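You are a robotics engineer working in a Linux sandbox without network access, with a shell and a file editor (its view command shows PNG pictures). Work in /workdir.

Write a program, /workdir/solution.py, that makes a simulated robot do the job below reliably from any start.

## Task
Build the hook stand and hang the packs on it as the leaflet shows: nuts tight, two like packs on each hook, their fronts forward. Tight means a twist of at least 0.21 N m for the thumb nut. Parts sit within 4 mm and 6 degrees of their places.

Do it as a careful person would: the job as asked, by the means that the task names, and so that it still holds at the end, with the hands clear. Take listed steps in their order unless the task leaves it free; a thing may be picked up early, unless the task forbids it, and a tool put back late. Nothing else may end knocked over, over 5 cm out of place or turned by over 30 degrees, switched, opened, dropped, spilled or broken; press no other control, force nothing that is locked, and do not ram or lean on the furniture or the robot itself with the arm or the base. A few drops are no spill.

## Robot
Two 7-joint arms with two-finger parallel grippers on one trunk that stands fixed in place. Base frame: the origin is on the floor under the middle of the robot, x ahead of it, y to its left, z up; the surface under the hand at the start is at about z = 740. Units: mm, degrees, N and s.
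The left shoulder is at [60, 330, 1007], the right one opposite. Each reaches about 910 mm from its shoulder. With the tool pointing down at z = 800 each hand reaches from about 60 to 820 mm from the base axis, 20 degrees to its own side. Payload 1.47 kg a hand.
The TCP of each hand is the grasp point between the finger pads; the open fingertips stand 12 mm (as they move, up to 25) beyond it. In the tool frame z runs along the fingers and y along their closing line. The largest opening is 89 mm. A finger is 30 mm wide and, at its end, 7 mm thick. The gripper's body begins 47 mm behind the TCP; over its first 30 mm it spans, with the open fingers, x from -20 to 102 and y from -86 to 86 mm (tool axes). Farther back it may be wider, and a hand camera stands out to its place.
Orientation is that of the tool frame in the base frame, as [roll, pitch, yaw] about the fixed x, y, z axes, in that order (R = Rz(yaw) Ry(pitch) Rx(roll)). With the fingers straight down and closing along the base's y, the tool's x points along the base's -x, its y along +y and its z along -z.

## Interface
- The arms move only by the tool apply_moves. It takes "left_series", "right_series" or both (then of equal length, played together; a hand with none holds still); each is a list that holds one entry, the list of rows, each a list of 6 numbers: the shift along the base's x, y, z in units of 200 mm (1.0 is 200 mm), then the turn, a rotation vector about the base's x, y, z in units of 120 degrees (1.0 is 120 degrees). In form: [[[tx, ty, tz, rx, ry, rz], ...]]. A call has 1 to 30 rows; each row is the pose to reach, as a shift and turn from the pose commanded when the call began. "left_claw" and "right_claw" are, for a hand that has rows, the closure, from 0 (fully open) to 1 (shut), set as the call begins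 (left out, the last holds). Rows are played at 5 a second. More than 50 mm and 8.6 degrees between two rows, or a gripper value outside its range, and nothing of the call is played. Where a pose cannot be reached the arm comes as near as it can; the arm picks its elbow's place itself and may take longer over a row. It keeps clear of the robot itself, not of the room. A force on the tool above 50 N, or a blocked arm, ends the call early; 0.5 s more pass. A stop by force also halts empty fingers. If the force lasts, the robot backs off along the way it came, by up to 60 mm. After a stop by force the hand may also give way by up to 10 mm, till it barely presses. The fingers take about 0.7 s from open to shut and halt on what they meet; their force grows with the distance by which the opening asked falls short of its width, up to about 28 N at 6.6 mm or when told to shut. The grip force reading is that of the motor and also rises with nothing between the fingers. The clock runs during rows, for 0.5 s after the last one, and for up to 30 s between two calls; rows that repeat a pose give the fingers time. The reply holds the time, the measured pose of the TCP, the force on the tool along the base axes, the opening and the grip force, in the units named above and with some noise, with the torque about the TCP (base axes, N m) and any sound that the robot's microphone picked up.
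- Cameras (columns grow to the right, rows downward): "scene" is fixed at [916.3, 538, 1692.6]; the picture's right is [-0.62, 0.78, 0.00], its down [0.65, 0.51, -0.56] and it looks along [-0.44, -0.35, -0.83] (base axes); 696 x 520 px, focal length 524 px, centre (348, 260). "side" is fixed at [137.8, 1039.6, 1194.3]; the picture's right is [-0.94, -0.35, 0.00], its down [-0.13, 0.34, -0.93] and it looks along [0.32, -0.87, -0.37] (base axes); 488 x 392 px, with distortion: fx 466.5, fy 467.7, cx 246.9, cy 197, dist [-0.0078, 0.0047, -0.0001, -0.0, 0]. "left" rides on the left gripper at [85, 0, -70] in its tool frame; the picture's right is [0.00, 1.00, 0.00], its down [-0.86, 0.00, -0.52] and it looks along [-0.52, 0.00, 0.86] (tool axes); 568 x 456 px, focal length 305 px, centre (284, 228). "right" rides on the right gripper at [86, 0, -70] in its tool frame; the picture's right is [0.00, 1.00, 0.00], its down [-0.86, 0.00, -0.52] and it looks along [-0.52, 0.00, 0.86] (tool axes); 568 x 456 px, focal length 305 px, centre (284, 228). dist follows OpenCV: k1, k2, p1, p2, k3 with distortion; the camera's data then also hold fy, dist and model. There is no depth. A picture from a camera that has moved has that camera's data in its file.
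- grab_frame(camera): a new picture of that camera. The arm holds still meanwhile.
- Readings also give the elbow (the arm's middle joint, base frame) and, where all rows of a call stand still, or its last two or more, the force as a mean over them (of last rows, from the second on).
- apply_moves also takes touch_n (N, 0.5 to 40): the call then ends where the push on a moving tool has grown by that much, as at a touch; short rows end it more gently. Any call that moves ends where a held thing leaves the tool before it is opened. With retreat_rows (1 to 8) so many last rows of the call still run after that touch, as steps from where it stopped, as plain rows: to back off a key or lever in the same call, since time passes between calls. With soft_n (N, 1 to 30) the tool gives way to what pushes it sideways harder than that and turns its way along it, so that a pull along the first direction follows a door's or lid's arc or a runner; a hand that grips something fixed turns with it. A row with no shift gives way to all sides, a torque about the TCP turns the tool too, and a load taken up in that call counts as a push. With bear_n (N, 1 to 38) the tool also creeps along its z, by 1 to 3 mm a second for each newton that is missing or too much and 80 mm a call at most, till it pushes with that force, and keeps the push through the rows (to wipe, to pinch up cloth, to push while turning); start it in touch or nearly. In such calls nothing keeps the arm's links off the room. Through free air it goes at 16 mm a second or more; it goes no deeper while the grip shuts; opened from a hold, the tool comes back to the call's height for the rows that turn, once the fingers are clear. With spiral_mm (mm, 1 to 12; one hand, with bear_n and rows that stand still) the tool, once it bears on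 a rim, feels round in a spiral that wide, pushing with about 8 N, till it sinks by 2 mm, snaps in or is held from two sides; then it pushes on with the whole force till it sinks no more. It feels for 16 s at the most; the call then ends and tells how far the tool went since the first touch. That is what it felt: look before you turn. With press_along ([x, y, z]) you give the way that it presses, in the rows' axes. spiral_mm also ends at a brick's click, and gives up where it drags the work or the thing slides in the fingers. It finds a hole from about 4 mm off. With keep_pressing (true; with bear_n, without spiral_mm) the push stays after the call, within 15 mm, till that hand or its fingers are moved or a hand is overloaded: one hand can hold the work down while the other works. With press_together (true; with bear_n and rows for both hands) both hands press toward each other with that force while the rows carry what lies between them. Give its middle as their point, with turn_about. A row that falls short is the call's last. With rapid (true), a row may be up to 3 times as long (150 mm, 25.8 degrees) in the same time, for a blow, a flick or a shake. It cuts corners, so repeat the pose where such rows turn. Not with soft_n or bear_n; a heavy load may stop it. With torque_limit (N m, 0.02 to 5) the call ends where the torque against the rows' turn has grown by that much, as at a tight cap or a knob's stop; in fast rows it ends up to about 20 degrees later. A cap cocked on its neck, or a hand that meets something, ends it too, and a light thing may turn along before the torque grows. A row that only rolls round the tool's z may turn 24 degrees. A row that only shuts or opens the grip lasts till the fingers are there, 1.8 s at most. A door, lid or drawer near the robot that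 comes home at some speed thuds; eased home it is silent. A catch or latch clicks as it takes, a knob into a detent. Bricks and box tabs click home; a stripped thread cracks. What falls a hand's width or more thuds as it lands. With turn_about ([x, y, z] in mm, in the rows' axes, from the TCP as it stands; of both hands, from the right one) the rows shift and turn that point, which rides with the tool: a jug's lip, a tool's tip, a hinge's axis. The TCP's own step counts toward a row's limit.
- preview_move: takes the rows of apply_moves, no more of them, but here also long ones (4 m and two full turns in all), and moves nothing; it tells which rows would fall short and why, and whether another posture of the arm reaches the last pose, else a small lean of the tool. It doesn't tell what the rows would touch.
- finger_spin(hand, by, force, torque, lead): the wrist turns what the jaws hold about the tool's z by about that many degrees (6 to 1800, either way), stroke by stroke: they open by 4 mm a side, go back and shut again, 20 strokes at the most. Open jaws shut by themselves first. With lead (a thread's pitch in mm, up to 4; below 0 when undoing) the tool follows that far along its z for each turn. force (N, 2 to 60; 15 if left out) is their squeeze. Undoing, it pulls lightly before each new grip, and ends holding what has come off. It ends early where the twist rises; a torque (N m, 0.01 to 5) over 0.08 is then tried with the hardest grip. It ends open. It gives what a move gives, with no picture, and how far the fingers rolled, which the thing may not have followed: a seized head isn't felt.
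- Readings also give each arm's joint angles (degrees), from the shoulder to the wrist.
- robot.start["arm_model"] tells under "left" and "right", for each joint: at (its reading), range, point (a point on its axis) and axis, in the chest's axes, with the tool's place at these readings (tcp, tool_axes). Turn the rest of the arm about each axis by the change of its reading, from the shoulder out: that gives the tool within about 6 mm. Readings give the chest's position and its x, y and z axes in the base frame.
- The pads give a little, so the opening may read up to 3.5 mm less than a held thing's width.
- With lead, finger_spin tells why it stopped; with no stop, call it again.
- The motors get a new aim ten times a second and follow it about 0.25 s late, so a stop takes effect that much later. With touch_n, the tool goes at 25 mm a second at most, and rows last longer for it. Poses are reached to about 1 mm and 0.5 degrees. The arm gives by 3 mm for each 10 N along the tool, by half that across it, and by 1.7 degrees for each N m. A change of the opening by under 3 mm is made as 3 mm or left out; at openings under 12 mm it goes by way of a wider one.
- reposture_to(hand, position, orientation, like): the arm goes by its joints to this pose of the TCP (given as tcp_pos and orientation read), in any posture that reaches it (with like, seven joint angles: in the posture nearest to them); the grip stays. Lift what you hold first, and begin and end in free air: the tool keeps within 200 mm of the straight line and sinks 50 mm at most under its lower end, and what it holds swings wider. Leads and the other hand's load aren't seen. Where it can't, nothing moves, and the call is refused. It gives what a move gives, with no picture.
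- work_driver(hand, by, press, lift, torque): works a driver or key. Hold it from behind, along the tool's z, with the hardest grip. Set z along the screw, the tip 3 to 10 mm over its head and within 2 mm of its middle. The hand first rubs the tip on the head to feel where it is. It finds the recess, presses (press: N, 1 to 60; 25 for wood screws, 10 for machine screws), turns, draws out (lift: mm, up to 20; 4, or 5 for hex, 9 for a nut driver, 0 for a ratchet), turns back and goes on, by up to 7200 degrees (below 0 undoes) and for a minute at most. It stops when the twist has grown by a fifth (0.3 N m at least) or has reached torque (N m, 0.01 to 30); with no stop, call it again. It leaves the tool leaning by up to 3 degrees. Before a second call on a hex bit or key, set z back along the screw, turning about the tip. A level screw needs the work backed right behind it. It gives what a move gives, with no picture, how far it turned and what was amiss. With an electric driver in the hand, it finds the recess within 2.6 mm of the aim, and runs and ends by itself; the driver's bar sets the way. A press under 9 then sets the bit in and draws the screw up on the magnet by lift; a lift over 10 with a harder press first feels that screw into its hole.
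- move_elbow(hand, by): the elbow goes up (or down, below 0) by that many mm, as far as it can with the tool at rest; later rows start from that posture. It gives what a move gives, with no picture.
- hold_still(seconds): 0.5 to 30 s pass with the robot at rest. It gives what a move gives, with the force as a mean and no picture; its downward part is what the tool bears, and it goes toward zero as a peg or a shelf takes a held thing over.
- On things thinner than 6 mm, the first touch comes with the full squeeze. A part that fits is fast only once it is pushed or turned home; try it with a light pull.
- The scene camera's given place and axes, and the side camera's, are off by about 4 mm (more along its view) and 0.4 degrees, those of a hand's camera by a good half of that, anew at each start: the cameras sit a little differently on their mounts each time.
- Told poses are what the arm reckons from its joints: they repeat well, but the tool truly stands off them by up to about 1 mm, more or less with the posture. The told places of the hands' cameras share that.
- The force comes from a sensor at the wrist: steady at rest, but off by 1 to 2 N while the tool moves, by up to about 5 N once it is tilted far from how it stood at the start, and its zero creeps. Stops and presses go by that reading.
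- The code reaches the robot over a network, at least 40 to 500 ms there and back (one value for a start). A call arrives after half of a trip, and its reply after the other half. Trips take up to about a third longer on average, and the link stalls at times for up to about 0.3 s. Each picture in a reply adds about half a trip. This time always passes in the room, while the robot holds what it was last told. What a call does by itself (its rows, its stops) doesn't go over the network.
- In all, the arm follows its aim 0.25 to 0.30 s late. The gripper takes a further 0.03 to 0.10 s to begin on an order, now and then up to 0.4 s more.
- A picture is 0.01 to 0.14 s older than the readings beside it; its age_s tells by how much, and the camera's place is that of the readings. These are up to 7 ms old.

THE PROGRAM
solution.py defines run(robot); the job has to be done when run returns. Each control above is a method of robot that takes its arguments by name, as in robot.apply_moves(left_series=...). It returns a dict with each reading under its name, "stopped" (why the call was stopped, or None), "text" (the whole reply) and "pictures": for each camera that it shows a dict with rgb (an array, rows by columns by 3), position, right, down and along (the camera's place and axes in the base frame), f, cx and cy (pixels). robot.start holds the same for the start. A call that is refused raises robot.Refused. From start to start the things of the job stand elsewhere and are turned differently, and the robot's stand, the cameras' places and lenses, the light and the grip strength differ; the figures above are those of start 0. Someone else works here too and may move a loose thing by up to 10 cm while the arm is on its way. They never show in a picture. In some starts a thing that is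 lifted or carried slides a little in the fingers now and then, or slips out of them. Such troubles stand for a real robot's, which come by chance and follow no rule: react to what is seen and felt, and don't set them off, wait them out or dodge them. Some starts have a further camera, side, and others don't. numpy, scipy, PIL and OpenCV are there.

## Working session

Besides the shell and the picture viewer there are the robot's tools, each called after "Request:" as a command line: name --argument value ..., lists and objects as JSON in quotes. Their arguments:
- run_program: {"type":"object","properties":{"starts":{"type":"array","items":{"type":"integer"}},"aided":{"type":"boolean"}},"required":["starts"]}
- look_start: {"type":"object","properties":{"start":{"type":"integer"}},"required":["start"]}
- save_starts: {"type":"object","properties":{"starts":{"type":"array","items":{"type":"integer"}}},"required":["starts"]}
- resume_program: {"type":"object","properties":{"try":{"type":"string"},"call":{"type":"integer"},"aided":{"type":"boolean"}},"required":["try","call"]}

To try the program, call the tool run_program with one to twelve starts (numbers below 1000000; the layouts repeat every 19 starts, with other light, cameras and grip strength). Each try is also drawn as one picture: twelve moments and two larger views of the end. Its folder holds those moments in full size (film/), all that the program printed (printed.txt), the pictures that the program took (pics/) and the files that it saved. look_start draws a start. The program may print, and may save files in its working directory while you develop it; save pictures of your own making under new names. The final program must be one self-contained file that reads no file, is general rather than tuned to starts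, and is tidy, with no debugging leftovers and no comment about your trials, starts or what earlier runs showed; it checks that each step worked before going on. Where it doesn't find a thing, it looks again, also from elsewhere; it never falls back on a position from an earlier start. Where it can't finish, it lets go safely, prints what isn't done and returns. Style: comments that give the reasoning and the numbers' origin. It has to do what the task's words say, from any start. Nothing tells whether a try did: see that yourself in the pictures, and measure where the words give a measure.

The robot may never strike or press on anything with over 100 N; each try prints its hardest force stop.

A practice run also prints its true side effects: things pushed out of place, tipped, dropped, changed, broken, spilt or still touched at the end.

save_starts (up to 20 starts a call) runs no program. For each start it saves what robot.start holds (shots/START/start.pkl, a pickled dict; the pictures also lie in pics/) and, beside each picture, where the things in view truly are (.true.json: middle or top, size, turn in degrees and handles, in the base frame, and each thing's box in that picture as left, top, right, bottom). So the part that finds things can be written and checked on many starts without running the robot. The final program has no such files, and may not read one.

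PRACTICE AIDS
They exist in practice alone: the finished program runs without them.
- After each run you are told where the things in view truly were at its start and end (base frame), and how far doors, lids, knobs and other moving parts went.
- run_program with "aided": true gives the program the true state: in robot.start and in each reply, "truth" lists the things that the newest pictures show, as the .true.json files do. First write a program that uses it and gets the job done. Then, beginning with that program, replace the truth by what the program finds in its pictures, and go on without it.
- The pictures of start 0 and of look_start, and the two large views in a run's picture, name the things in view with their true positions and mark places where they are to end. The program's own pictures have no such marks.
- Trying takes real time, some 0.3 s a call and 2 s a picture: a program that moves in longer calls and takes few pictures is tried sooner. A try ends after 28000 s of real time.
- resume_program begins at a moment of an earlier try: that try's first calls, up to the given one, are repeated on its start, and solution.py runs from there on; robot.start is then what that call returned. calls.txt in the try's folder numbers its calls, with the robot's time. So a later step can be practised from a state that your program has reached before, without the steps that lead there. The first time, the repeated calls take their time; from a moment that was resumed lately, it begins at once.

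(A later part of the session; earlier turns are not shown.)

```bash
cd /workdir && cat src/a_geom.py src/b_parts.py
```

```text
import itertools

import cv2
import numpy as np
from scipy import ndimage
from scipy.spatial.transform import Rotation

EX, EY, EZ = np.eye(3)


# ---------------------------------------------------------------- poses (4 x 4 matrices, mm, degrees)

def turn(axis, degrees):
    return Rotation.from_rotvec(np.asarray(axis, float) * degrees, degrees=True).as_matrix()


def pose(p=(0, 0, 0), R=None):
    T = np.eye(4)
    T[:3, 3] = p
    if R is not None:
        T[:3, :3] = R
    return T


def flat_pose(x, y, z, yaw):
    return pose((x, y, z), turn(EZ, yaw))


def inv(T):
    return pose(-T[:3, :3].T @ T[:3, 3], T[:3, :3].T)


def carry(T, P):
    """Points of a frame, given in the frame around it."""
    return np.asarray(P, float) @ T[:3, :3].T + T[:3, 3]


def shifted(T, d):
    return pose(T[:3, 3] + d, T[:3, :3])


def turned(T, R, about):
    return pose(about + R @ (T[:3, 3] - about), R @ T[:3, :3])


def rotvec(R):
    return Rotation.from_matrix(R).as_rotvec(degrees=True)


def from_rotvec(v):
    return Rotation.from_rotvec(v, degrees=True).as_matrix()


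def norm(v):
    return np.linalg.norm(v, axis=-1)


def unit(v):
    v = np.asarray(v, float)
    return v / np.maximum(norm(v)[..., None], 1e-9)


def wrap(a, period=360.0):
    return (a + period / 2) % period - period / 2


def heading(v):
    return np.degrees(np.arctan2(v[1], v[0]))


def angle(a, b):
    return np.degrees(np.arccos(np.clip(unit(a) @ unit(b), -1, 1)))


def yaw_of(T):
    return heading(T[:3, 0])


def tilt_of(T):
    return angle(T[:3, 2], EZ)


def apart(A, B):
    """Distance and angle between two poses."""
    return norm(A[:3, 3] - B[:3, 3]), norm(rotvec(A[:3, :3] @ B[:3, :3].T))


def between(A, B, share):
    return pose(A[:3, 3] + share * (B[:3, 3] - A[:3, 3]), from_rotvec(share * rotvec(B[:3, :3] @ A[:3, :3].T)) @ A[:3, :3])


def line(corners, mm, degrees=8.0):
    """Poses in even steps from the first corner (left out) through the others."""
    poses = []
    for A, B in zip(corners, corners[1:]):
        n = int(max(1, *np.ceil(np.array(apart(A, B)) / (mm, degrees))))
        poses += [between(A, B, i / n) for i in range(1, n + 1)]
    return poses


# ---------------------------------------------------------------- shapes

class Solid:
    """A convex prism: a counter-clockwise outline drawn out from z0 to z1, in the frame T."""

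    def __init__(self, outline, z0, z1, T=np.eye(4), smooth=False):
        outline = np.asarray(outline, float)
        n = len(outline)
        side = unit(np.roll(outline, -1, 0) - outline)
        normals = np.vstack([np.c_[side[:, 1], -side[:, 0], np.zeros(n)], -EZ, EZ])
        self.V = carry(T, np.vstack([np.c_[outline, np.full(n, z)] for z in (z0, z1)]))
        self.N = normals @ T[:3, :3].T
        self.D = (self.V @ self.N.T).max(0)
        # An edge is (corner, corner, face, face, only seen as an outline).
        self.edges = []
        for i in range(n):
            j = (i + 1) % n
            self.edges += [(i, j, i, n, False), (n + i, n + j, i, n + 1, False), (j, n + j, i, j, smooth)]

    def distance(self, P):
        """Lower bound of the distance of points from the solid; below 0 inside."""
        return (P @ self.N.T - self.D).max(-1)

    def entry(self, origin, rays, grow=0.0):
        """Where rays enter the solid, in units of their length; inf where they miss."""
        room = self.D + grow - self.N @ origin
        rate = rays @ self.N.T
        rate = np.where(np.abs(rate) < 1e-9, 1e-9, rate)
        t = room / rate
        near = np.where(rate < 0, t, 0.0).max(-1)
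        far = np.where(rate > 0, t, np.inf).min(-1)
        return np.where(near < far, near, np.inf)


def rectangle(x0, x1, y0, y1):
    return [(x0, y0), (x1, y0), (x1, y1), (x0, y1)]


def circle(r, n=16):
    a = np.arange(n) * 2 * np.pi / n
    return np.c_[r * np.cos(a), r * np.sin(a)]


def box(x0, x1, y0, y1, z0, z1):
    return Solid(rectangle(x0, x1, y0, y1), z0, z1)


def rod(a, b, r):
    a, b = np.asarray(a, float), np.asarray(b, float)
    z = unit(b - a)
    x = unit(np.cross(z, np.eye(3)[np.argmin(np.abs(z))]))
    return Solid(circle(r), 0, norm(b - a), pose(a, np.c_[x, np.cross(z, x), z]), smooth=True)


def drawn(outline, T):
    """Edges of an outline that lies in a face (the x-y plane of T): a print or the rim of a hole."""
    P = carry(T, np.c_[np.asarray(outline, float), np.zeros(len(outline))])
    return [(a, b, T[:3, 2], T[:3, 2], False) for a, b in zip(P, np.roll(P, -1, 0))]


class Shape:
    """Solids, with points strung along all edges that a picture may show."""

    def __init__(self, solids, lines=(), step=2.0, plain=()):
        self.solids = list(solids) + list(plain)
        self.V = np.vstack([s.V for s in self.solids])
        self.low, self.high = self.V.min(0), self.V.max(0)
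        self.middle = (self.low + self.high) / 2
        self.radius = norm(self.V - self.middle).max()
        self.N, self.D = np.vstack([s.N for s in self.solids]), np.concatenate([s.D for s in self.solids])
        self.first_faces = np.cumsum([0] + [len(s.D) for s in self.solids[:-1]])
        # For clearances: points on every edge, 4 mm apart at the most.
        self.hull = np.unique(np.vstack([np.linspace(s.V[a], s.V[b], 2 + int(norm(s.V[a] - s.V[b]) / 4))
                                         for s in self.solids for a, b, *_ in s.edges]).round(1), axis=0)
        edges = [(s.V[a], s.V[b], s.N[f], s.N[g], smooth, s) for s in solids for a, b, f, g, smooth in s.edges]
        rows = []
        for a, b, f, g, smooth, own in edges + [edge + (None,) for edge in lines]:
            n = max(1, int(round(norm(b - a) / step)))
            P = a + np.outer((np.arange(n) + 0.5) / n, b - a)
            keep = np.ones(n, bool)
            for other in self.solids if own else ():
                # Where two solids are joined there is no edge.
                if other is not own:
                    keep &= (other.distance(P + 0.2 * f) > 0.01) & (other.distance(P + 0.2 * g) > 0.01)
            rows += [np.r_[p, unit(b - a), f, g, smooth] for p in P[keep]]
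        rows = np.array(rows).reshape(-1, 13)
        self.P, self.T, self.F, self.G = (rows[:, i:i + 3] for i in (0, 3, 6, 9))
        self.smooth = rows[:, 12] > 0

    def distance(self, P):
        return np.maximum.reduceat(P @ self.N.T - self.D, self.first_faces, -1).min(-1)

    def entry(self, T, origin, rays, grow=0.0):
        """As Solid.entry, for the shape standing at T."""
        o, rays = carry(inv(T), origin), rays @ T[:3, :3]
        t = np.full(len(rays), np.inf)
        near = norm(np.cross(self.middle - o, unit(rays))) < self.radius + 2 * max(grow, 0)
        if near.any():
            t[near] = np.min([s.entry(o, rays[near], grow) for s in self.solids], 0)
        return t


def gap(a, A, b, B, enough):
    """The distance between the shapes a and b at the poses A and B, or enough if it is more than that."""
    M = inv(B) @ A
    if norm(carry(M, a.middle) - b.middle) < a.radius + b.radius + enough:
        for one, other, M in ((a, b, M), (b, a, inv(M))):
            P, near = carry(M, one.hull), max(enough, 0)
            P = P[((P > other.low - near) & (P < other.high + near)).all(1)]
            if len(P):
                enough = min(enough, other.distance(P).min())
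    return enough


def lowest(shape, T):
    return (shape.V @ T[2, :3]).min() + T[2, 3]


# ---------------------------------------------------------------- the parts
# Sizes were measured in hand-camera pictures. In each part's frame z is up from its foot and -y is its front.

TABLE = 740.0
PLATE = 6.8                      # top of the base plate, on which the posts stand
SOCKET_X, SOCKET_Y, SOCKET_TOP = 146.0, 45.0, 39.0
POST_SHOULDER, POST_TOP = 127.5, 159.0
BAR_TOP = 20.0
HOOK_X = (-99.0, -33.0, 33.0, 99.0)            # middles between the bar's pairs of ribs
SADDLE_ROOF, SADDLE_TOP = 19.3, 32.0
WIRE = np.array([(0, -11.5, 6.3), (0, -71.0, 8.3), (0, -80.5, 13.5)])    # root, bend and tip
WIRE_R = 2.5
SAG = 3.5                        # degrees by which a loaded hook tips forward, from the saddle's play on the bar
NUT_TOP = 18.0
PACK_BOX, PACK_HOLE, HOLE_R = 70.0, 85.7, 6.0
COLOURS = ('pink', 'yellow', 'blue', 'purple')
ROWS = (-23.0, -63.0)            # the two rows of packs, from the bar's middle, as the leaflet's view from above has them
BOARD_TOP, HOLDER_X, RAIL_Y, RAIL_TOP = 8.0, 35.0, -135.0, 36.0

FACING_FRONT = np.c_[EX, EZ, -EY]              # a frame whose x-y plane is a front face
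LEAFLET = pose(R=turn(EX, 60))                 # the sheet's plane on its easel
LEAFLET_LABEL = rectangle(48, 155, 19, 34)     # the base's label in the view from above, which is drawn to half size
BASE_LABEL = rectangle(-110, 110, -65, -35.2)
PACK_BACK = np.array([(-25.9, 10.9, 0), (25.9, 10.9, 0), (25.9, 10.9, PACK_BOX), (-25.9, 10.9, PACK_BOX)])


def make_base():
    solids = [box(-161.3, 161.3, -69.5, 69.5, 3, PLATE)]
    lines = drawn(BASE_LABEL, pose((0, 0, PLATE)))
    for x in (-SOCKET_X, SOCKET_X):
        solids.append(box(x - 12.5, x + 12.5, SOCKET_Y - 12.5, SOCKET_Y + 12.5, PLATE, SOCKET_TOP))
        lines += drawn(rectangle(-10.4, 10.4, -10.4, 10.4), pose((x, SOCKET_Y, SOCKET_TOP)))
    return Shape(solids, lines, 3.0)


def make_bar():
    solids = [box(-154, 154, -7.9, 7.9, 0, BAR_TOP)]
    lines = []
    for x in (-SOCKET_X, SOCKET_X):
        lines += drawn(rectangle(-3.5, 3.5, -3.5, 3.5), pose((x, 0, BAR_TOP)))
    for middle, side in itertools.product(HOOK_X, (-14.5, 14.5)):
        x = middle + side
        rib = [(x - 2.9, BAR_TOP), (x + 2.9, BAR_TOP), (x + 1.1, 24.2), (x - 1.1, 24.2)]
        solids.append(Solid(rib, -7.9, 7.9, pose(R=FACING_FRONT)))
    return Shape(solids, lines, 2.5)


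def make_saddle():
    return [box(-9.9, 9.9, -11.4, 11.4, SADDLE_ROOF, 31.7),
            box(-9.9, 9.9, -11.4, -8.6, 0, SADDLE_ROOF), box(-9.9, 9.9, 8.6, 11.4, 0, SADDLE_ROOF)]


def make_pack():
    lines = []
    for side in (0, 180):
        lines += drawn(circle(HOLE_R) + (0, PACK_HOLE), pose(R=turn(EZ, side)) @ pose((0, -1, 0), FACING_FRONT))
    return Shape([box(-25.9, 25.9, -10.9, 10.9, 0, PACK_BOX), box(-18.9, 18.9, -1, 1, PACK_BOX, 98.5)], lines)


def make_board():
    """The fixed board on which the posts come, with their two holders, a rail and two pins."""
    solids = [box(-68, 148, -260, 30, 0, BOARD_TOP), box(-58, 138, RAIL_Y - 7.5, RAIL_Y + 7.5, BOARD_TOP, RAIL_TOP)]
    solids += [box(x - 15, x + 15, -15, 15, BOARD_TOP, RAIL_TOP) for x in (-HOLDER_X, HOLDER_X)]
    return Shape(solids, step=4.0, plain=[rod((108, y, BOARD_TOP), (108, y, 18), 2.5) for y in (0, -62)])


def make_easel():
    body = Solid([(2, 0), (200, 0), (165, 277), (160, 277)], -210, 210, pose(R=np.c_[EY, EZ, EX]))
    lines = sum((drawn(r, LEAFLET) for r in (rectangle(-210, 210, 7, 320), rectangle(22, 181, 17, 85.5), LEAFLET_LABEL)), [])
    return Shape([], lines, 6.0, plain=[body])


BASE, BAR, PACK, BOARD, EASEL = make_base(), make_bar(), make_pack(), make_board(), make_easel()
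POST = Shape([box(-8, 8, -8, 8, 0, POST_SHOULDER), rod((0, 0, POST_SHOULDER), (0, 0, POST_TOP), 3)])
SADDLE = Shape(make_saddle(), step=1.5)
# The bright wire mirrors its surroundings, and its edges are only steady from close by.
HOOK = Shape(make_saddle(), step=1.5, plain=[rod(a, b, WIRE_R) for a, b in zip(WIRE, WIRE[1:])])
NEAR_HOOK = Shape(HOOK.solids, step=1.5)
NUT = Shape([rod((0, 0, 5), (0, 0, NUT_TOP), 13.5), rod((0, 0, 0), (0, 0, 5), 9)],
            drawn(circle(3.2, 12), pose((0, 0, NUT_TOP))) + drawn(circle(3.2, 12), pose(R=turn(EX, 180))), 1.5)


def lying(up):
    """The axes of a thing that lies with this one of its own pointing up."""
    return from_rotvec(unit(np.cross(up, EZ) + 1e-6 * EX) * angle(up, EZ))


class Kind:
    """A sort of thing.

    marked: its solids that bear the colour it is sought by; ups: the axes that may point up when it lies at rest;
    folds: how often its outline repeats round z; alike: how often the part itself does;
    spots: (points, their face's normal, +1 if they have the colour or -1 if not), which tell its sides apart.
    """

    def __init__(self, name, shape, marked, ups, folds=1, alike=1, spots=()):
        self.name, self.shape, self.marked, self.spots = name, shape, marked, spots
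        self.loose = len(ups) > 1
        V = np.vstack([s.V for s in marked])
        self.middle = (V.min(0) + V.max(0)) / 2
        self.radius = norm(V - self.middle).max()
        self.rests = [lying(up) for up in ups]
        self.twins = [pose(R=turn(EZ, 360 * i / folds)) for i in range(folds)]
        self.alike = [pose(R=turn(EZ, 360 * i / alike)) for i in range(alike)]

    def resting(self, R, xy, level):
        """The pose with these axes that lies on the level, its middle over xy."""
        return pose(np.r_[xy - (R @ self.middle)[:2], level - self.loose * (self.shape.V @ R[2]).min()], R)

    def differ(self, A, B):
        """How far apart two poses look: mm at the middle, and degrees."""
        return norm(carry(A, self.middle) - carry(B, self.middle)), min(apart(A @ S, B)[1] for S in self.twins)


# The bar's ribs are white. A pack's front has its full colour round a white disc, and its back is pale.
RIB_SPOTS = [([(x + d, y, z) for x in HOOK_X for d in (-14.5, 14.5)], normal, sign)
             for y, z, normal, sign in ((0, 22, EZ, -1), (0, 0, -EZ, 1), (-8, 8, -EY, 1), (8, 8, EY, 1))]
FACE_SPOTS = [(list(itertools.product((-21, -18, 18, 21), [11 * side], (18, 48, 52, 55))), side * EY, -side) for side in (-1, 1)]
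POST_SPOTS = [([8 * n + z * EZ for z in (30, 65, 100)], n, 1) for n in (EX, EY, -EX, -EY)]
KINDS = {k.name: k for k in (
    Kind('base', BASE, [Solid(BASE_LABEL, PLATE - 0.5, PLATE)], [EZ]),
    Kind('board', BOARD, BOARD.solids[:4], [EZ]),
    Kind('easel', EASEL, [Solid(LEAFLET_LABEL, -0.5, 0, LEAFLET)], [EZ]),
    Kind('post', POST, POST.solids[:1], [EZ, EX], 4, 4, POST_SPOTS),
    Kind('bar', BAR, BAR.solids[:1], [EZ, -EZ, EY], 2, 2, RIB_SPOTS),
    Kind('nut', NUT, NUT.solids, [EZ, -EZ, EX], 12, 12),
    Kind('hook', HOOK, HOOK.solids[:3], [EZ, -EZ, EX, -EY], 2),
    Kind('pack', PACK, PACK.solids, [EZ, EY, -EY, EX, -EX], 2, 1, FACE_SPOTS))}
STOCK = {('board', 'wood'): 1, ('base', 'green'): 1, ('bar', 'green'): 1, ('easel', 'green'): 1,
         **{('pack', colour): 2 for colour in COLOURS}, ('hook', 'dark'): 4, ('nut', 'dark'): 2, ('post', 'grey'): 2}


class Thing:
    def __init__(self, kind, colour, T):
        self.kind, self.shape, self.colour, self.T = kind, kind.shape, colour, T
        self.slot = None         # the slot that it is in, well seated or not
        self.placed = False      # whether it has been seen to sit as it should
        self.seen_by = None      # the arm that has measured it; the two arms reckon about 1.5 mm apart

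    def __str__(self):
        return f'{self.colour} pack' if self.shape is PACK else self.kind.name

    @property
    def middle(self):
        return carry(self.T, self.kind.middle)


# ---------------------------------------------------------------- the hand (tool frame)

OPEN = 89.0
DOWN = np.diag([-1.0, 1.0, -1.0])
# The hand camera's nominal place; the columns are the picture's right, down and along.
MOUNT = pose((85.6, 0, -70), np.c_[EY, unit((-0.856, 0, -0.517)), unit((-0.517, 0, 0.856))])
HANDS = {}


def fingertip(opening):
    """How far the fingertips stand beyond the TCP: they swing on 55 mm links, from 12 mm (open) to 25."""
    return np.sqrt(55.0 ** 2 - (35.5 - (OPEN - opening) / 2) ** 2) - 30.0


def hand_shape(opening):
    """Fingers, links, body, camera and wrist, as measured with the other hand's camera."""
    w = int(round(opening))
    if w not in HANDS:
        tip, y = fingertip(w), w / 2
        knuckle = (np.interp(w, (0, 18, 56, 89), (52, 60, 76, 87)), np.interp(w, (0, 18, 56, 89), (-40, -43, -55, -68)))
        link = [(y + 1, tip - 43), (min(y, 30), -60), (50, -86), (knuckle[0], knuckle[1] - 6), knuckle, (y + 13, tip - 42)]
        link = cv2.convexHull(np.float32(link))[:, 0]
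        solids = []
        for side in (0, 180):
            T = pose(R=turn(EZ, side))
            solids += [Solid(rectangle(-15, 15, y, y + 7), tip - 43, tip, T),
                       Solid(rectangle(-15, 15, y + 7, y + 13), tip - 43, tip - 13, T),
                       Solid(link, -14, 14, T @ pose(R=np.c_[EY, EZ, EX]))]
        solids += [Solid([(-38, -150), (38, -150), (27, -47), (-27, -47)], -53, 53, pose(R=FACING_FRONT)),
                   box(-57, -30, -27, 27, -120, -80), Solid(circle(52, 8), -260, -150),
                   Solid([(35, -130), (103, -88), (103, -54), (72, -54), (35, -115)], -16, 16, pose(R=FACING_FRONT))]
        HANDS[w] = Shape(solids, step=4.0), Shape(solids[:7], step=50.0)
    return HANDS[w]
```

```bash
cd /workdir && cat src/c_fit.py src/e_arm.py
```

```text
# ---------------------------------------------------------------- pictures, and fitting shapes to their edges

class Camera:
    """What has been learnt about one hand's camera: its place on the hand and its colour cast."""

    def __init__(self):
        self.mount, self.tuned, self.table = MOUNT.copy(), False, None


class View:
    """One picture of a hand camera."""

    def __init__(self, camera, picture, tcp, opening):
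        self.camera, self.rgb, self.opening = camera, picture['rgb'], opening
        self.f = picture['f']
        self.c = np.array([picture['cx'], picture['cy']]) - 0.5
        self.size = np.array(self.rgb.shape[1::-1])
        if 'dist' in picture:
            K = np.array([[self.f, 0, self.c[0]], [0, picture['fy'], self.c[1]], [0, 0, 1]])
            square = np.array([[self.f, 0, self.c[0]], [0, self.f, self.c[1]], [0, 0, 1]])
            self.rgb = cv2.undistort(self.rgb, K, np.asarray(picture['dist'], float), None, square)
        # The place is taken from the TCP, so that what is seen and where the hand goes share one error.
        axes = Rotation.from_matrix(np.c_[picture['right'], picture['down'], picture['along']]).as_matrix()
        self.tool = pose(tcp, axes @ MOUNT[:3, :3].T)
        self.hand = hand_shape(opening)[1]
        # The root evens out the grain between dark and bright places. Whole numbers, in 64ths, take less memory.
        self.image = np.uint16(64 * cv2.GaussianBlur(16 * np.sqrt(self.rgb.astype(np.float32) + 4), (0, 0), 0.6))
        self.fingers, self.colour, self.map = None, None, None

    @property
    def T(self):
        return self.tool @ self.camera.mount

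    @property
    def origin(self):
        return self.T[:3, 3]

    def project(self, P):
        q = carry(inv(self.T), P)
        return self.c + self.f * q[..., :2] / np.maximum(q[..., 2:], 1.0)

    def rays(self, uv):
        uv = np.asarray(uv, float)
        return np.concatenate([(uv - self.c) / self.f, np.ones_like(uv[..., :1])], -1) @ self.T[:3, :3].T

    def shades(self, uv):
        return sample(self.image, uv) / np.float32(64)

    def on_level(self, uv, z):
        d = self.rays(uv)
        return self.origin + d * (z - self.origin[2]) / np.minimum(d[..., 2:], -1e-3)

    def sees(self, P, others=(), border=5):
        """Which points lie in the picture, and behind neither the fingers nor the other things."""
        uv = self.project(P)
        ok = ((uv > border) & (uv < self.size - border)).all(1)
        i = np.flatnonzero(ok)
        for shape, T, grow in [(self.hand, self.tool, 1.5)] + [(s, T, 1.0) for s, T in others]:
            hidden = shape.entry(T, self.origin, P[i] - self.origin, grow) < 1
            ok[i[hidden]] = False
            i = i[~hidden]
        return ok

    def edge_points(self, shape, T, others=()):
        """Indices of the shape's edge points that this picture shows."""
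        d = unit(carry(inv(T), self.origin) - shape.P)
        a, b = (d * shape.F).sum(1), (d * shape.G).sum(1)
        i = np.flatnonzero(np.where(shape.smooth, a * b < 0, np.maximum(a, b) > 0.05))
        P = carry(T, shape.P[i])
        ok = self.sees(P, others)
        return i[ok][shape.entry(T, self.origin, P[ok] - self.origin, -0.15) >= 1]

    def find_edges(self, P, tangents, reach):
        """For each point: the normal, the offset (px) of the nearest strong edge along it, and a weight."""
        uv = self.project(P)
        t = unit(self.project(P + 0.1 * tangents) - uv)
        n = np.c_[-t[:, 1], t[:, 0]]
        s = np.arange(-reach - 1.5, reach + 1.6, 0.5)
        across = uv[:, None] + s[:, None] * n[:, None]
        profile = sum(self.shades(across + k * t[:, None]) for k in (-1.2, 0, 1.2)) / 3
        slope, s = norm(profile[:, 2:] - profile[:, :-2]), s[1:-1]
        inner = slope[:, 1:-1]
        peaks = inner * (inner >= slope[:, :-2]) * (inner > slope[:, 2:]) * np.exp(-(s[1:-1] / reach) ** 2)
        j, k = peaks.argmax(1) + 1, np.arange(len(P))
        a, b, c = slope[k, j - 1], slope[k, j], slope[k, j + 1]
        # The grain makes slopes of about 3; a plain edge has more than 13.
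        weight = np.clip((b - 3) / 10, 0, 1) * (peaks.max(1) > 0)
        offset = s[j] + 0.25 * (a - c) / np.minimum(a - 2 * b + c, -1e-6)
        return n, np.where(weight > 0, offset, 0), weight

    def edge_terms(self, shape, T, others, reach):
        """Visible edge points, how their offsets change as they move (px/mm), the offsets and the weights."""
        i = self.edge_points(shape, T, others)
        if len(i) < 4:
            return np.zeros((0, 3)), np.zeros((0, 3)), np.zeros(0), np.zeros(0)
        P = carry(T, shape.P[i])
        n, offset, weight = self.find_edges(P, shape.T[i] @ T[:3, :3].T, reach)
        q = carry(inv(self.T), P)
        rate = np.c_[n, -(n * q[:, :2]).sum(1) / q[:, 2]] * self.f / q[:, 2:]
        return P, rate @ self.T[:3, :3].T, offset, weight


def sample(image, uv):
    uv = np.asarray(uv, np.float32)
    return cv2.remap(image, uv[..., 0], uv[..., 1], cv2.INTER_LINEAR, borderMode=cv2.BORDER_REPLICATE)


def jacobian(P, rate, frame):
    """Change of the edge offsets with shifts (mm) and turns (degrees) along the axes of a frame."""
    R = frame[:3, :3]
    return np.c_[rate @ R, np.radians(np.cross(P - frame[:3, 3], rate) @ R)]


def robust_step(J, offset, weight, scale, stiffness, gone):
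    """Least squares that discounts stray edges, with a spring back to where the fit began."""
    x = np.zeros(J.shape[1])
    for k in (3.0, 2.0, 1.0, 1.0, 1.0):
        w = weight / (1 + ((offset - J @ x) / (k * scale)) ** 2)
        x = np.linalg.solve(J.T @ (J * w[:, None]) + np.diag(stiffness), J.T @ (w * offset) - stiffness * gone)
    return x


def moved(T, frame, x):
    R = frame[:3, :3]
    return shifted(turned(T, from_rotvec(R @ x[3:]), frame[:3, 3]), R @ x[:3])


# How far a fit is expected to shift (mm) and turn (degrees) along each axis.
ON_TABLE = (10, 10, 0.01, 0.01, 0.01, 15)
ANY_WAY = (10, 10, 5, 10, 10, 15)
IN_FINGERS = (0.3, 0.4, 2, 0.4, 4, 0.6)
COARSE, FINE = (10, 7, 5, 3, 2, 2), (4, 3, 2, 1.5)


def fit(shape, T, views, freedom=ON_TABLE, others=(), reaches=FINE, axes=np.eye(3)):
    """Moves a shape till its edges lie on those in the pictures. Gives the pose and the share of edges found."""
    # Neighbouring edge points do not err independently, hence the firm spring.
    stiffness = 10 / np.asarray(freedom, float) ** 2
    gone, share = np.zeros(6), 0.0
    for reach in reaches:
        P, rate, offset, weight = map(np.concatenate, zip(*[v.edge_terms(shape, T, others, reach) for v in views]))
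        if len(P) < 10:
            return T, 0.0
        frame = pose(carry(T, shape.middle), axes)
        J = jacobian(P, rate, frame)
        x = robust_step(J, offset, weight, reach / 4, stiffness, gone)
        T, gone = moved(T, frame, x), gone + x
        # Edges are found to 0.8 px, and the shapes are true to 0.4 mm.
        share = np.mean(np.minimum(2 * weight, 1) * (np.abs(offset - J @ x) < np.maximum(0.8, 0.4 * norm(rate))))
    return T, share


def calibrate(camera, views, T, others=()):
    """Finds the camera's true place on the hand, and the base's pose, from views of the base from all round."""
    stiffness = 1 / np.array([20, 20, 0.02, 0.01, 0.01, 10, 4, 4, 8, 0.5, 0.5, 0.5]) ** 2
    gone = np.zeros(12)
    for reach in (14, 10, 8, 6, 4, 3, 2, 2, 1.5):
        frame = pose(T[:3, 3])
        terms = [v.edge_terms(BASE, T, others, reach) for v in views]
        J = np.vstack([np.c_[jacobian(P, rate, frame), -jacobian(P, rate, v.T)] for v, (P, rate, _, _) in zip(views, terms)])
        offset, weight = (np.concatenate([t[k] for t in terms]) for k in (2, 3))
        x = robust_step(J, offset, weight, reach / 4, stiffness * (30 if reach > 6 else 3), gone)
        T, gone = moved(T, frame, x[:6]), gone + x
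        camera.mount = camera.mount @ pose(x[6:9], from_rotvec(x[9:]))
    return T, np.mean(np.minimum(2 * weight, 1) * (np.abs(offset - J @ x) < 0.8))


# ---------------------------------------------------------------- the arms

class Trouble(Exception):
    """A step did not go as planned."""


def split(R):
    """A tool orientation as a lean from straight down (a rotation vector) and a spin about the vertical."""
    lean = unit(np.cross(-EZ, R[:, 2])) * angle(-EZ, R[:, 2])
    return lean, heading((from_rotvec(-lean) @ R @ DOWN)[:, 0])


def tool_axes(spin, lean=(0, 0, 0)):
    return from_rotvec(lean) @ turn(EZ, spin) @ DOWN


def backed(T, distance):
    """The tool drawn back along its fingers."""
    return shifted(T, -distance * T[:3, 2])


class Kinematics:
    """The arm's joints, from the model that the robot gives."""

    WRIST = 247.0                # from the TCP back to the wrist's height, by that model

    def __init__(self, model, chest, side):
        self.side = side
        self.at = np.array(model['at'], float)
        self.low, self.high = np.array(model['range'], float).T
        self.points = carry(chest, model['point'])
        self.axes = unit(model['axis']) @ chest[:3, :3].T
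        self.cross = np.array([np.cross(np.eye(3), a) for a in self.axes])
        self.tool = chest @ pose(model['tcp'], Rotation.from_matrix(np.transpose(model['tool_axes'])).as_matrix())
        self.shoulder = self.points[0]
        # The first joint reads 0 when the arm points straight ahead; it may count either way round.
        self.sense = np.sign(self.axes[0][2])

    def forward(self, q):
        """The tool's pose, and each joint's place and axis."""
        a = np.radians(q - self.at)[:, None, None]
        turns = np.eye(3) + np.sin(a) * self.cross + (1 - np.cos(a)) * (self.cross @ self.cross)
        R, p, points, axes = np.eye(3), np.zeros(3), [], []
        for Q, point, axis in zip(turns, self.points, self.axes):
            points.append(R @ point + p)
            axes.append(R @ axis)
            R = R @ Q
            p = points[-1] - R @ point
        return pose(p, R) @ self.tool, np.array(points), np.array(axes)

    def converge(self, T, q):
        """Joint angles near q that reach T with the elbow as upright as may be, or None."""
        q = np.array(q, float)
        for _ in range(30):
            now, points, axes = self.forward(q)
            error = np.r_[(T[:3, 3] - now[:3, 3]) / 300, np.radians(rotvec(T[:3, :3] @ now[:3, :3].T))]
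            if norm(error) < 3e-3:
                return q
            J = np.c_[np.cross(axes, now[:3, 3] - points) / 300, axes].T
            J[:, 2] *= 0.2
            step = J.T @ np.linalg.solve(J @ J.T + (1e-4 + 0.02 * norm(error)) * np.eye(6), error)
            step[2] *= 0.2
            q += np.degrees(step) * min(1.0, 0.5 / np.abs(step).max())
            q[3] = max(q[3], 30.0)
        return None

    def solve(self, T, margin=10.0):
        """An elbow-up posture for the pose, off the joints' ends, the trunk and the other arm's side; or None."""
        wrist = backed(T, self.WRIST)[:3, 3]
        if not 190 + margin < norm(wrist - self.shoulder) < 745 - 2 * margin:
            return None
        if min(norm(wrist[:2] - xy) for xy in (0, self.shoulder[:2] * (1, -1))) < 210 + 2 * margin or self.side * T[1, 3] < 2 * margin - 300:
            return None
        a = heading(wrist - self.shoulder)
        # The last joint is at its end when the camera's side of the hand faces the shoulder.
        first = self.sense * a, 10, 0, 110, 0, 60, self.sense * wrap(a - split(T[:3, :3])[1] - 180)
        q = self.converge(T, first)
        if q is not None:
            q[[4, 6]] = wrap(q[[4, 6]])
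        if q is None or q[3] < 30 + margin or np.any(q < self.low + margin) or np.any(q > self.high - margin):
            return None
        return q

    def polar(self, T, q=None):
        """A pose as radius, bearing, height, roll and lean about the shoulder. Even steps in these suit the joints."""
        lean, spin = split(T[:3, :3])
        d = T[:3, 3] - self.shoulder
        a, last = heading(d), 0 if q is None else self.sense * q[6]
        return np.r_[norm(d[:2]), a, T[2, 3], last + wrap(a - spin - 180 - last), (turn(EZ, -a) @ lean)[:2]]

    def unpolar(self, u):
        R = turn(EZ, u[1])
        return pose(self.shoulder * (1, 1, 0) + R @ (u[0], 0, u[2]), R @ tool_axes(-180 - u[3], (u[4], u[5], 0)))

    @staticmethod
    def rows_between(u, v):
        """How many rows the way takes, a little under the 50 mm and 8.6 degrees that one may have."""
        d = v - u
        mm = norm([d[0], np.radians(d[1]) * max(u[0], v[0]), d[2]])
        return max(mm / 46, np.hypot(d[1] - d[3], norm(d[4:]) + abs(np.radians(d[1])) * max(norm(u[4:]), norm(v[4:]))) / 7.6)


class Load:
    """What a hand holds: G is the tool's pose in the thing's frame."""

    def __init__(self, thing, G, width):
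        self.thing, self.G, self.width = thing, G, width


class Dropped(Trouble):
    def __init__(self, thing):
        super().__init__(f'the {thing} slipped out of the fingers')
        self.thing = thing


class Arm:
    def __init__(self, robot, name):
        self.robot, self.name = robot, name
        self.side = 1 if name == 'left' else -1
        start = robot.start
        chest = pose(start['chest position'], np.transpose(start['chest axes']))
        self.joints = Kinematics(start['arm_model'][name], chest, self.side)
        self.camera, self.load = Camera(), None
        # Beside its shoulder and above everything, the hand is out of the other one's way.
        self.parking = pose((300, 560 * self.side, 1080), tool_axes(100 * self.side))
        self.read(start)
        self.aim, self.arrivals = self.T.copy(), 0

    def read(self, reply):
        n = self.name
        self.T = pose(reply[n + '_tcp_pos'], Rotation.from_euler('xyz', reply[n + '_orientation'], degrees=True).as_matrix())
        self.q = np.array(reply[n + '_joint angles'], float)
        self.opening, self.stopped = reply[n + '_opening'], reply['stopped'] or ''
        if self.load:
            self.load.thing.T = self.T @ inv(self.load.G)

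    def call(self, tool, **arguments):
        """Any tool that moves this arm by itself."""
        self.read(getattr(self.robot, tool)(hand=self.name, **arguments))
        self.aim, self.arrivals = self.T.copy(), 0

    def series(self, poses):
        """The poses as rows, in their units of 200 mm and 120 degrees; the turns count on past half a turn."""
        rows, last = [], np.zeros(3)
        for T in poses:
            v = rotvec(T[:3, :3] @ self.aim[:3, :3].T)
            last = min(v, v - 360 * unit(v), key=lambda w: norm(w - last))
            rows.append(np.r_[(T[:3, 3] - self.aim[:3, 3]) / 200, last / 120].tolist())
        return {self.name + '_series': [rows]}

    def gets_through(self, poses):
        picked = np.linspace(len(poses) - 1, 0, min(len(poses), 30)).round().astype(int)[::-1]
        try:
            return 'every row is in reach' in self.robot.preview_move(**self.series([poses[i] for i in picked]))['text']
        except self.robot.Refused:
            return False

    def play(self, poses, opening=None, **options):
        """One call of apply_moves through these poses. Tells whether the last one was reached."""
        if opening is not None:
            options[self.name + '_claw'] = float(np.clip(1 - opening / OPEN, 0, 1))
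        self.read(self.robot.apply_moves(**self.series(poses), **options))
        distance, twist = apart(self.T, poses[-1])
        arrived = not self.stopped and distance < 5 and twist < 3
        # Rows count from the commanded pose, which is not told. After a stop it is near the measured one,
        # and from then on the mean of the readings in free air gives it.
        if not arrived or 'bear_n' in options:
            self.aim, self.arrivals = self.T.copy(), 0
        elif 'touch_n' in options or opening is not None:
            self.aim = poses[-1]
        else:
            self.arrivals += 1
            self.aim = between(poses[-1], self.T, max(1 / self.arrivals, 0.25))
        # The pads give by 3.5 mm at the most, so a narrower grip is empty.
        if self.load and ('left the tool' in self.stopped or self.opening < max(self.load.width - 5.5, 0.6)):
            thing, self.load = self.load.thing, None
            raise Dropped(thing)
        return arrived

    def follow(self, poses, opening=None, **options):
        """Plays any number of rows, and one more for the arm to catch up."""
        poses = poses + poses[-1:]
        while poses:
            # Rows are turns from the call's first pose, so a call must stay short of half a turn.
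            n = next((i for i, T in enumerate(poses[:30]) if apart(T, self.aim)[1] > 160), 30)
            if not self.play(poses[:n], opening, **options):
                return False
            poses, opening = poses[n:], None
        return True

    def move(self, *targets, pace=20.0, **options):
        """Goes straight to each target in turn, pace mm a row."""
        return self.follow(line([self.aim, *targets], pace), **options)

    def grip(self, opening):
        self.play([self.aim] * 2, opening)

    def reposture(self, T):
        q = self.joints.solve(T, 0)
        try:
            self.call('reposture_to', position=T[:3, 3].tolist(), **({} if q is None else {'like': q.tolist()}),
                      orientation=Rotation.from_matrix(T[:3, :3]).as_euler('xyz', degrees=True).tolist())
        except self.robot.Refused:
            return False
        return apart(self.T, T)[0] < 5

    def look(self):
        picture = self.robot.grab_frame(camera=self.name)['pictures'][self.name]
        return View(self.camera, picture, self.T[:3, 3], self.opening)
```

```bash
cd /workdir && cat dev/t_post.py; echo ------; cat dev/t_stock.py; echo ------; cat dev/wrap.py; echo -----; cat dev/build.sh; cat dev/ed.py; ls dev dev/cases | head -120; diff /tmp/src021/d_find.py src/d_find.py | head -80
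```

```text
import sys,time; sys.path.insert(0,'/workdir/dev')
from harvest import *
import lib as L
from lib import *
np.set_printoptions(suppress=True,linewidth=200)
for name in sys.argv[1:]:
    C=Cases(name,L)
    for c in C.cases:
        n=sum(w[0]=='post' for w in c['world'])
        if not((c['what']=='stock' and n<2 and len(c['views'])<10) or (c['what']=='locate' and c['world'][c['thing']][0]=='post')): continue
        B=C.builder(c); vs=[C.view(B,i) for i in c['views']]; t=B.world.things[c['thing']] if c['what']=='locate' else None
        known=B.world.known(t); t0=time.process_time()
        r=[(q,x) for q,x in find_posts(vs,known,B.world.table,[t.T] if t else [])]
        def d(q,x):
            if x is None: return '-'
            tr=truth_of(vs[0].truth,'post',x.middle); return f"{q:.2f}/{norm(carry(x.T,POST.middle)-tr['centre']):.0f}"
        print(name[4:],c['what'],c['views'],'seed '+d(*r.pop(0)) if t else '',' '.join(d(*a) for a in r),f'{time.process_time()-t0:.0f}s',flush=True)
------
"""first survey of recorded tries (or old survey sets by number) -> what is found, against the truth"""
import sys,time; sys.path.insert(0,'/workdir/dev')
from replay import *
import lib as L
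from lib import *
import data
NAMES={'base':'base','post':'post','crossbar':'bar','saddle':'hook','pack':'pack'}
def stock(name):
    if name.isdigit():
        d,cams,vs=data.load(int(name)); vs=[v for v in vs if v.tag=='survey']; start,truth=d['start'],d['truth']
    else:
        vs,cams,R=views(name,L); vs=vs[:20]; start=R.start; truth=start.get('truth',[])
    class S: pass
    S.start=start; B=Builder(S)
    for a in B.arms: a.camera=cams[a.name]; a.camera.table=table_colour([v for v in vs if v.name==a.name])
    B.world.table=table_outline(vs); B.find_base(vs)
    return B,vs,truth,start
if __name__=='__main__':
  for name in sys.argv[1:]:
    t0=time.process_time(); B,vs,truth,start=stock(name)
    if not B.base: print(name,'NO BASE'); continue
    Q={}; f0=L.find
    def f(names,*a):
        r=f0(names,*a); Q.update({t:q for q,t in r}); return r
    L.find=f; B.take_stock(vs); L.find=f0
    err=[]
    for t in truth:
        k=next(v for a,v in NAMES.items() if a in t['name']); c=np.array(t['centre'])
        e=min([norm(carry(x.T,x.shape.middle)-c) for x in B.all(k)]+[999])
        if e>3.5: err.append((k,round(e,1)))
    low=sorted((round(q,2),str(t)) for t,q in Q.items() if t in B.world.things)[:3]; rej=sorted(((round(q,2),str(t)) for t,q in Q.items() if t not in B.world.things),reverse=True)[:3]
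    print(name,'missing',[k for k in STOCK if B.missing(*k)],'err',err,'low',low,'rej',rej,'nuts',[(*t.middle.round().astype(int).tolist(),round(tilt_of(t.T))) for t in B.all('nut')],f'{time.process_time()-t0:.0f}s'.replace('np.float64',''),flush=True)
    if name.isdigit(): pickle.dump(dict(start=start,table=B.world.table.V[:4,:2],things=[(t.kind.name,t.colour,t.T) for t in B.world.things]),open(f'/workdir/dev/world{name}.pkl','wb'))
------


# ==== development wrapper
import builtins, pickle, time, traceback
class Rec:
    def __init__(s, robot):
        s.robot, s.Refused, s.start = robot, robot.Refused, robot.start
        s.log, s.t, s.pics, s.truth = [], 0, 0, robot.start.get('truth')
    def __getattr__(s, name):
        def f(**k):
            try: r = getattr(s.robot, name)(**k)
            except s.Refused as e:
                s.log.append((name, k, 'refused ' + str(e))); print('   refused', name, str(e)[:200]); raise
            q = {a: b for a, b in r.items() if a != 'pictures'}
            q['pictures'] = {c: {a: b for a, b in p.items() if a != 'rgb'} for c, p in (r.get('pictures') or {}).items()}
            s.pics += len(q['pictures']); s.t = r.get('t', s.t); s.truth = r.get('truth', s.truth)
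            s.log.append((name, k, q))
            if r.get('stopped') and name != 'grab_frame': print('   stop:', name, r['stopped'][:90])
            return r
        return f
def save(rec):
    pickle.dump(dict(start={a: b for a, b in rec.start.items() if a != 'pictures'}, log=rec.log), open('rec.pkl', 'wb'))
_run = run
PATIENCE = 5
def run(robot):
    global print
    rec = Rec(robot)
    out = open('log.txt', 'w')
    def print(*a):
        builtins.print(f'[{rec.t:.0f}s c{len(rec.log)} p{rec.pics}]', *a, flush=True, file=out)
        if str(a[0]).startswith(('Stopped', 'The stand is', 'CRASH', 'end cpu')): builtins.print(*a)
    tr, cg, ex = Builder.transfer, Builder.check_grip, Scout.examine
    def transfer(self, leg):
        a, b = leg.thing.T @ leg.before @ leg.grip.G, leg.goal.poses()[-1] @ leg.after @ leg.grip.G
        print(f"{leg.arm.name} {leg.thing} {leg.thing.T[:3,3].round()} -> {getattr(leg.goal,'name','spot')} cost {leg.cost:.1f} tilts {angle(a[:3,2],-EZ):.0f} {angle(b[:3,2],-EZ):.0f} G {leg.grip.G[:3,3].round()} cpu {time.process_time():.0f}")
        tr(self, leg)
    def check_grip(self, arm, view):
        G = arm.load.G; ok = cg(self, arm, view); D = inv(G) @ arm.load.G
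        if max(apart(G, arm.load.G)) > 0.1: print('   in hand', D[:3, 3].round(1), rotvec(D[:3, :3]).round(1))
        return ok
    def examine(self, arm, thing, then=None):
        T = thing.T; ex(self, arm, thing, then); d = thing.kind.differ(T, thing.T)
        if d[0] > 3 or (d[1] > 5 and thing.shape is not NUT): print(f'   examine {thing}: moved {d[0]:.1f} mm {d[1]:.0f} deg, up {thing.T[2,:3].round(2)}')
    dr = Builder.drag
    def drag(self, leg):
        print(f"{leg.arm.name} DRAG {leg.thing} {leg.thing.T[:3,3].round()} by {leg.away[0].round()}"); dr(self, leg)
    Builder.drag = drag
    Builder.transfer, Builder.check_grip, Scout.examine = transfer, check_grip, examine
    try: _run(rec)
    except Exception: print('CRASH', traceback.format_exc())
    finally: save(rec)
    print(f'end cpu {time.process_time():.0f}')
-----
#!/bin/bash
# build.sh [extra files]: library + extras -> solution.py
cd /workdir; cat src/[a-z]_*.py > dev/lib.py; cat dev/lib.py "$@" > solution.py
def sub(p,a,b,n=1):
    s=open(p).read(); assert s.count(a)>=1,(p,a); open(p,'w').write(s.replace(a,b) if n==0 else s.replace(a,b,n))
def between(p,a,b,new):
    s=open(p).read(); i=s.index(a); j=s.index(b,i) if b else len(s); open(p,'w').write(s[:i]+new+s[j:])
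A,B,C,D,E,F,G,H=['/workdir/src/'+n+'.py' for n in 'a_geom b_parts c_fit d_find e_arm f_plan g_scout h_build'.split()]
dev:
build.sh
cal0.pkl
cal0b.pkl
calls.py
cases
data.py
ed.py
endtruth.py
exp1.pkl
exp2.pkl
explib.py
film.py
fitlib.py
harvest.py
lg.sh
lib.py
m1.py
m2.py
m3.py
mkworlds.py
mock.py
mount0.pkl
mount1.pkl
mount12.pkl
mount13.pkl
mount14.pkl
mount16.pkl
mount17.pkl
mount18.pkl
mount2.pkl
mount3.pkl
mount4.pkl
mount6.pkl
mount8.pkl
mount9.pkl
noway_018_start25.pkl
noway_018_start4.pkl
packtrace.py
replay.py
routes.pkl
sheet.py
t_12.py
t_drop.py
t_find.py
t_grip.py
t_noway.py
t_plan.py
t_post.py
t_rest.py
t_room.py
t_route.py
t_stock.py
v010.pkl
vw.py
world0.pkl
world1.pkl
world12.pkl
world13.pkl
world14.pkl
world16.pkl
world17.pkl
world18.pkl
world2.pkl
world3.pkl
world4.pkl
world6.pkl
world8.pkl
world9.pkl
wrap.py
wrap_drag.py
x1.py
x2.py
x3.py
x4.py
x5.py
x6.py
x_prev.py
xcommon.py

dev/cases:
013_start0.pkl
013_start1.pkl
013_start12.pkl
013_start14.pkl
013_start5.pkl
013_start6.pkl
013_start8.pkl
013_start9.pkl
016_start1.pkl
016_start10.pkl
016_start11.pkl
016_start13.pkl
016_start15.pkl
016_start16.pkl
016_start17.pkl
016_start18.pkl
016_start2.pkl
016_start4.pkl
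018_start11.pkl
018_start22.pkl
018_start26.pkl
018_start55.pkl
021_start11.pkl
021_start57.pkl
021_start58.pkl
021_start71.pkl
021_start81.pkl
54c54
<             m = ramp(blue, 0.05, 0.11) * ramp(depth, 0.32, 0.26) * ramp(bright, -0.55, -0.35)
---
>             m = ramp(depth, 0.45, 0.35) * ramp(bright, -1.0, -0.8)
61c61
<         if colour not in ('table', 'dark'):
---
>         if colour not in ('table', 'dark', 'grey'):
85c85
<     e[covered(view) | covered(view, [(t.shape, t.T) for t in known if t.shape is EASEL or (t.shape is BASE and colour == 'grey')])] = 0
---
>     e[covered(view) | covered(view, [(t.shape, t.T) for t in known if t.shape is EASEL])] = 0
284,285c284
<         # The sides of a grey post take on the colours round it, so it is mostly known by its edges.
<         quality = share * max(common / max(both, 1), 0.55 * (colour == 'grey')) * detail
---
>         quality = share * detail * common / max(both, 1)
293c292
<         'post': ([12, 22, 90], 100), 'hook': ([12, 22, 42], 60), 'nut': ([12, 22, 42], 60), 'pack': ([12, 24, 45, 66], 100)}
---
>         'hook': ([12, 22, 42], 60), 'nut': ([12, 22, 42], 60), 'pack': ([12, 24, 45, 66], 100)}
312a312,382
> 
> 
> # A post is as grey as the base and takes on the colours round it, so it is sought by its long edges.
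> 
> def long_edges(view, known, table):
>     """Straight edges over the table that belong to no known thing, as the rays through their two ends."""
>     flat = [t for t in known if t.shape in (BASE, BOARD)]
>     taken = np.uint8(covered(view) | covered(view, [(t.shape, t.T) for t in known if t not in flat]))
>     for t in flat:
>         for uv in view.project(carry(t.T, t.shape.P[view.edge_points(t.shape, t.T)])):
>             cv2.circle(taken, np.int32(uv.round()), 3, 1, -1)
>     found = cv2.createLineSegmentDetector(quant=1.2).detect(np.uint8(view.image.mean(-1) / 66))[0]
>     ends = np.reshape([] if found is None else found, (-1, 2, 2))
>     ends = ends[(norm(ends[:, 0] - ends[:, 1]) > 25) & (table.distance(view.on_level(ends, TABLE)).min(1) < -10)]
>     return view.rays(np.reshape([e for e in ends if sample(taken, np.linspace(*e, 10)[None]).mean() < 0.4], (-1, 2, 2)))
> 
> 
> def shared_edges(views, known, table):
>     """The middles and directions of the edges that two pictures share, the longest first."""
>     found = []
>     for (a, A), (b, B) in itertools.combinations([(v.origin, long_edges(v, known, table)) for v in views], 2):
>         # An edge spans a plane with its camera. The rays through its ends meet the other edge's plane in two points.
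>         m, n = (unit(np.cross(rays[:, 0], rays[:, 1])) for rays in (A, B))
>         i, j = np.nonzero(np.abs(m @ n.T) < 0.985)
>         P = np.concatenate([o + rays * ((normal @ (other - o))[:, None, None] / (rays @ normal[..., None] + 1e-9))
>                             for o, rays, other, normal in ((a, A[i], b, n[j]), (b, B[j], a, m[i]))], 1)
>         d = unit(np.cross(m[i], n[j]))
>         s = np.sort((P @ d[..., None]).reshape(-1, 2, 2))
>         common, whole = s[..., 1].min(1) - s[..., 0].max(1), np.ptp(s, (1, 2))
>         ok = (common > 20) & (whole < POST_TOP) & (np.abs(P[..., 2] - TABLE - 80).max(1) < 90) & (table.distance(P).max(1) < 30)
>         found += zip(common[ok] ** 2 / whole[ok], P[ok].mean(1), d[ok])
>     edges = []
>     for _, p, d in sorted(found, key=lambda f: -f[0]):
>         if all(norm(np.cross(p - q, e)) > 4 or abs(d @ e) < 0.99 for q, e in edges):
>             edges.append((p, d))
>     return edges
> 
> 
> def post_quality(T, share, views, known):
>     """A post is grey, and it rests on something. Only when it is upright can it be in a holder or a socket."""
>     others, upright = [(t.shape, t.T) for t in known], tilt_of(T) < 5
>     room = min([lowest(POST, T) - (level_under(T[:3, 3], known) if upright else TABLE)]
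>                + [gap(POST, T, shape, S, 12) for shape, S in others if not (upright and shape in (BASE, BOARD))])
>     # A picture of a whole post has some 250 edge points; a few of them fit anywhere.
>     seen = ramp(sum(len(v.edge_points(POST, T, others)) for v in views), 100, 350)
>     return share * seen * (0.35 + 0.2 * marks_seen(KINDS['post'], T, 'grey', views, others)) * (1 - 0.5 * ramp(abs(room), 3, 8))
> 
> 
> def fit_post(guesses, views, known):
>     """The best of these poses for a post, as (quality, thing). Its long edges also fit when it is shifted or reversed."""
>     kind, others = KINDS['post'], [(t.shape, t.T) for t in known]
>     views = [views[i] for i in best_views(views, carry(guesses[0], kind.middle), kind.radius, others, 4)]
>     T, share = max((fit(POST, T, views, ANY_WAY, others, COARSE[2:5]) for T in guesses if views), key=lambda f: f[1], default=(None, 0))
>     if share < 0.25:
>         return 0.0, None
>     shifts = [T @ pose((kind.middle[2] + z) * EZ, turn(EX, a)) @ pose(-kind.middle) for z in range(-50, 51, 5) for a in (0, 180)]
>     shifts.sort(key=lambda S: -post_quality(*fit(POST, S, views, ANY_WAY, others, (3,)), views, known))
>     fits = [settle(kind, S, views, known) for S in shifts[:4]]
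```

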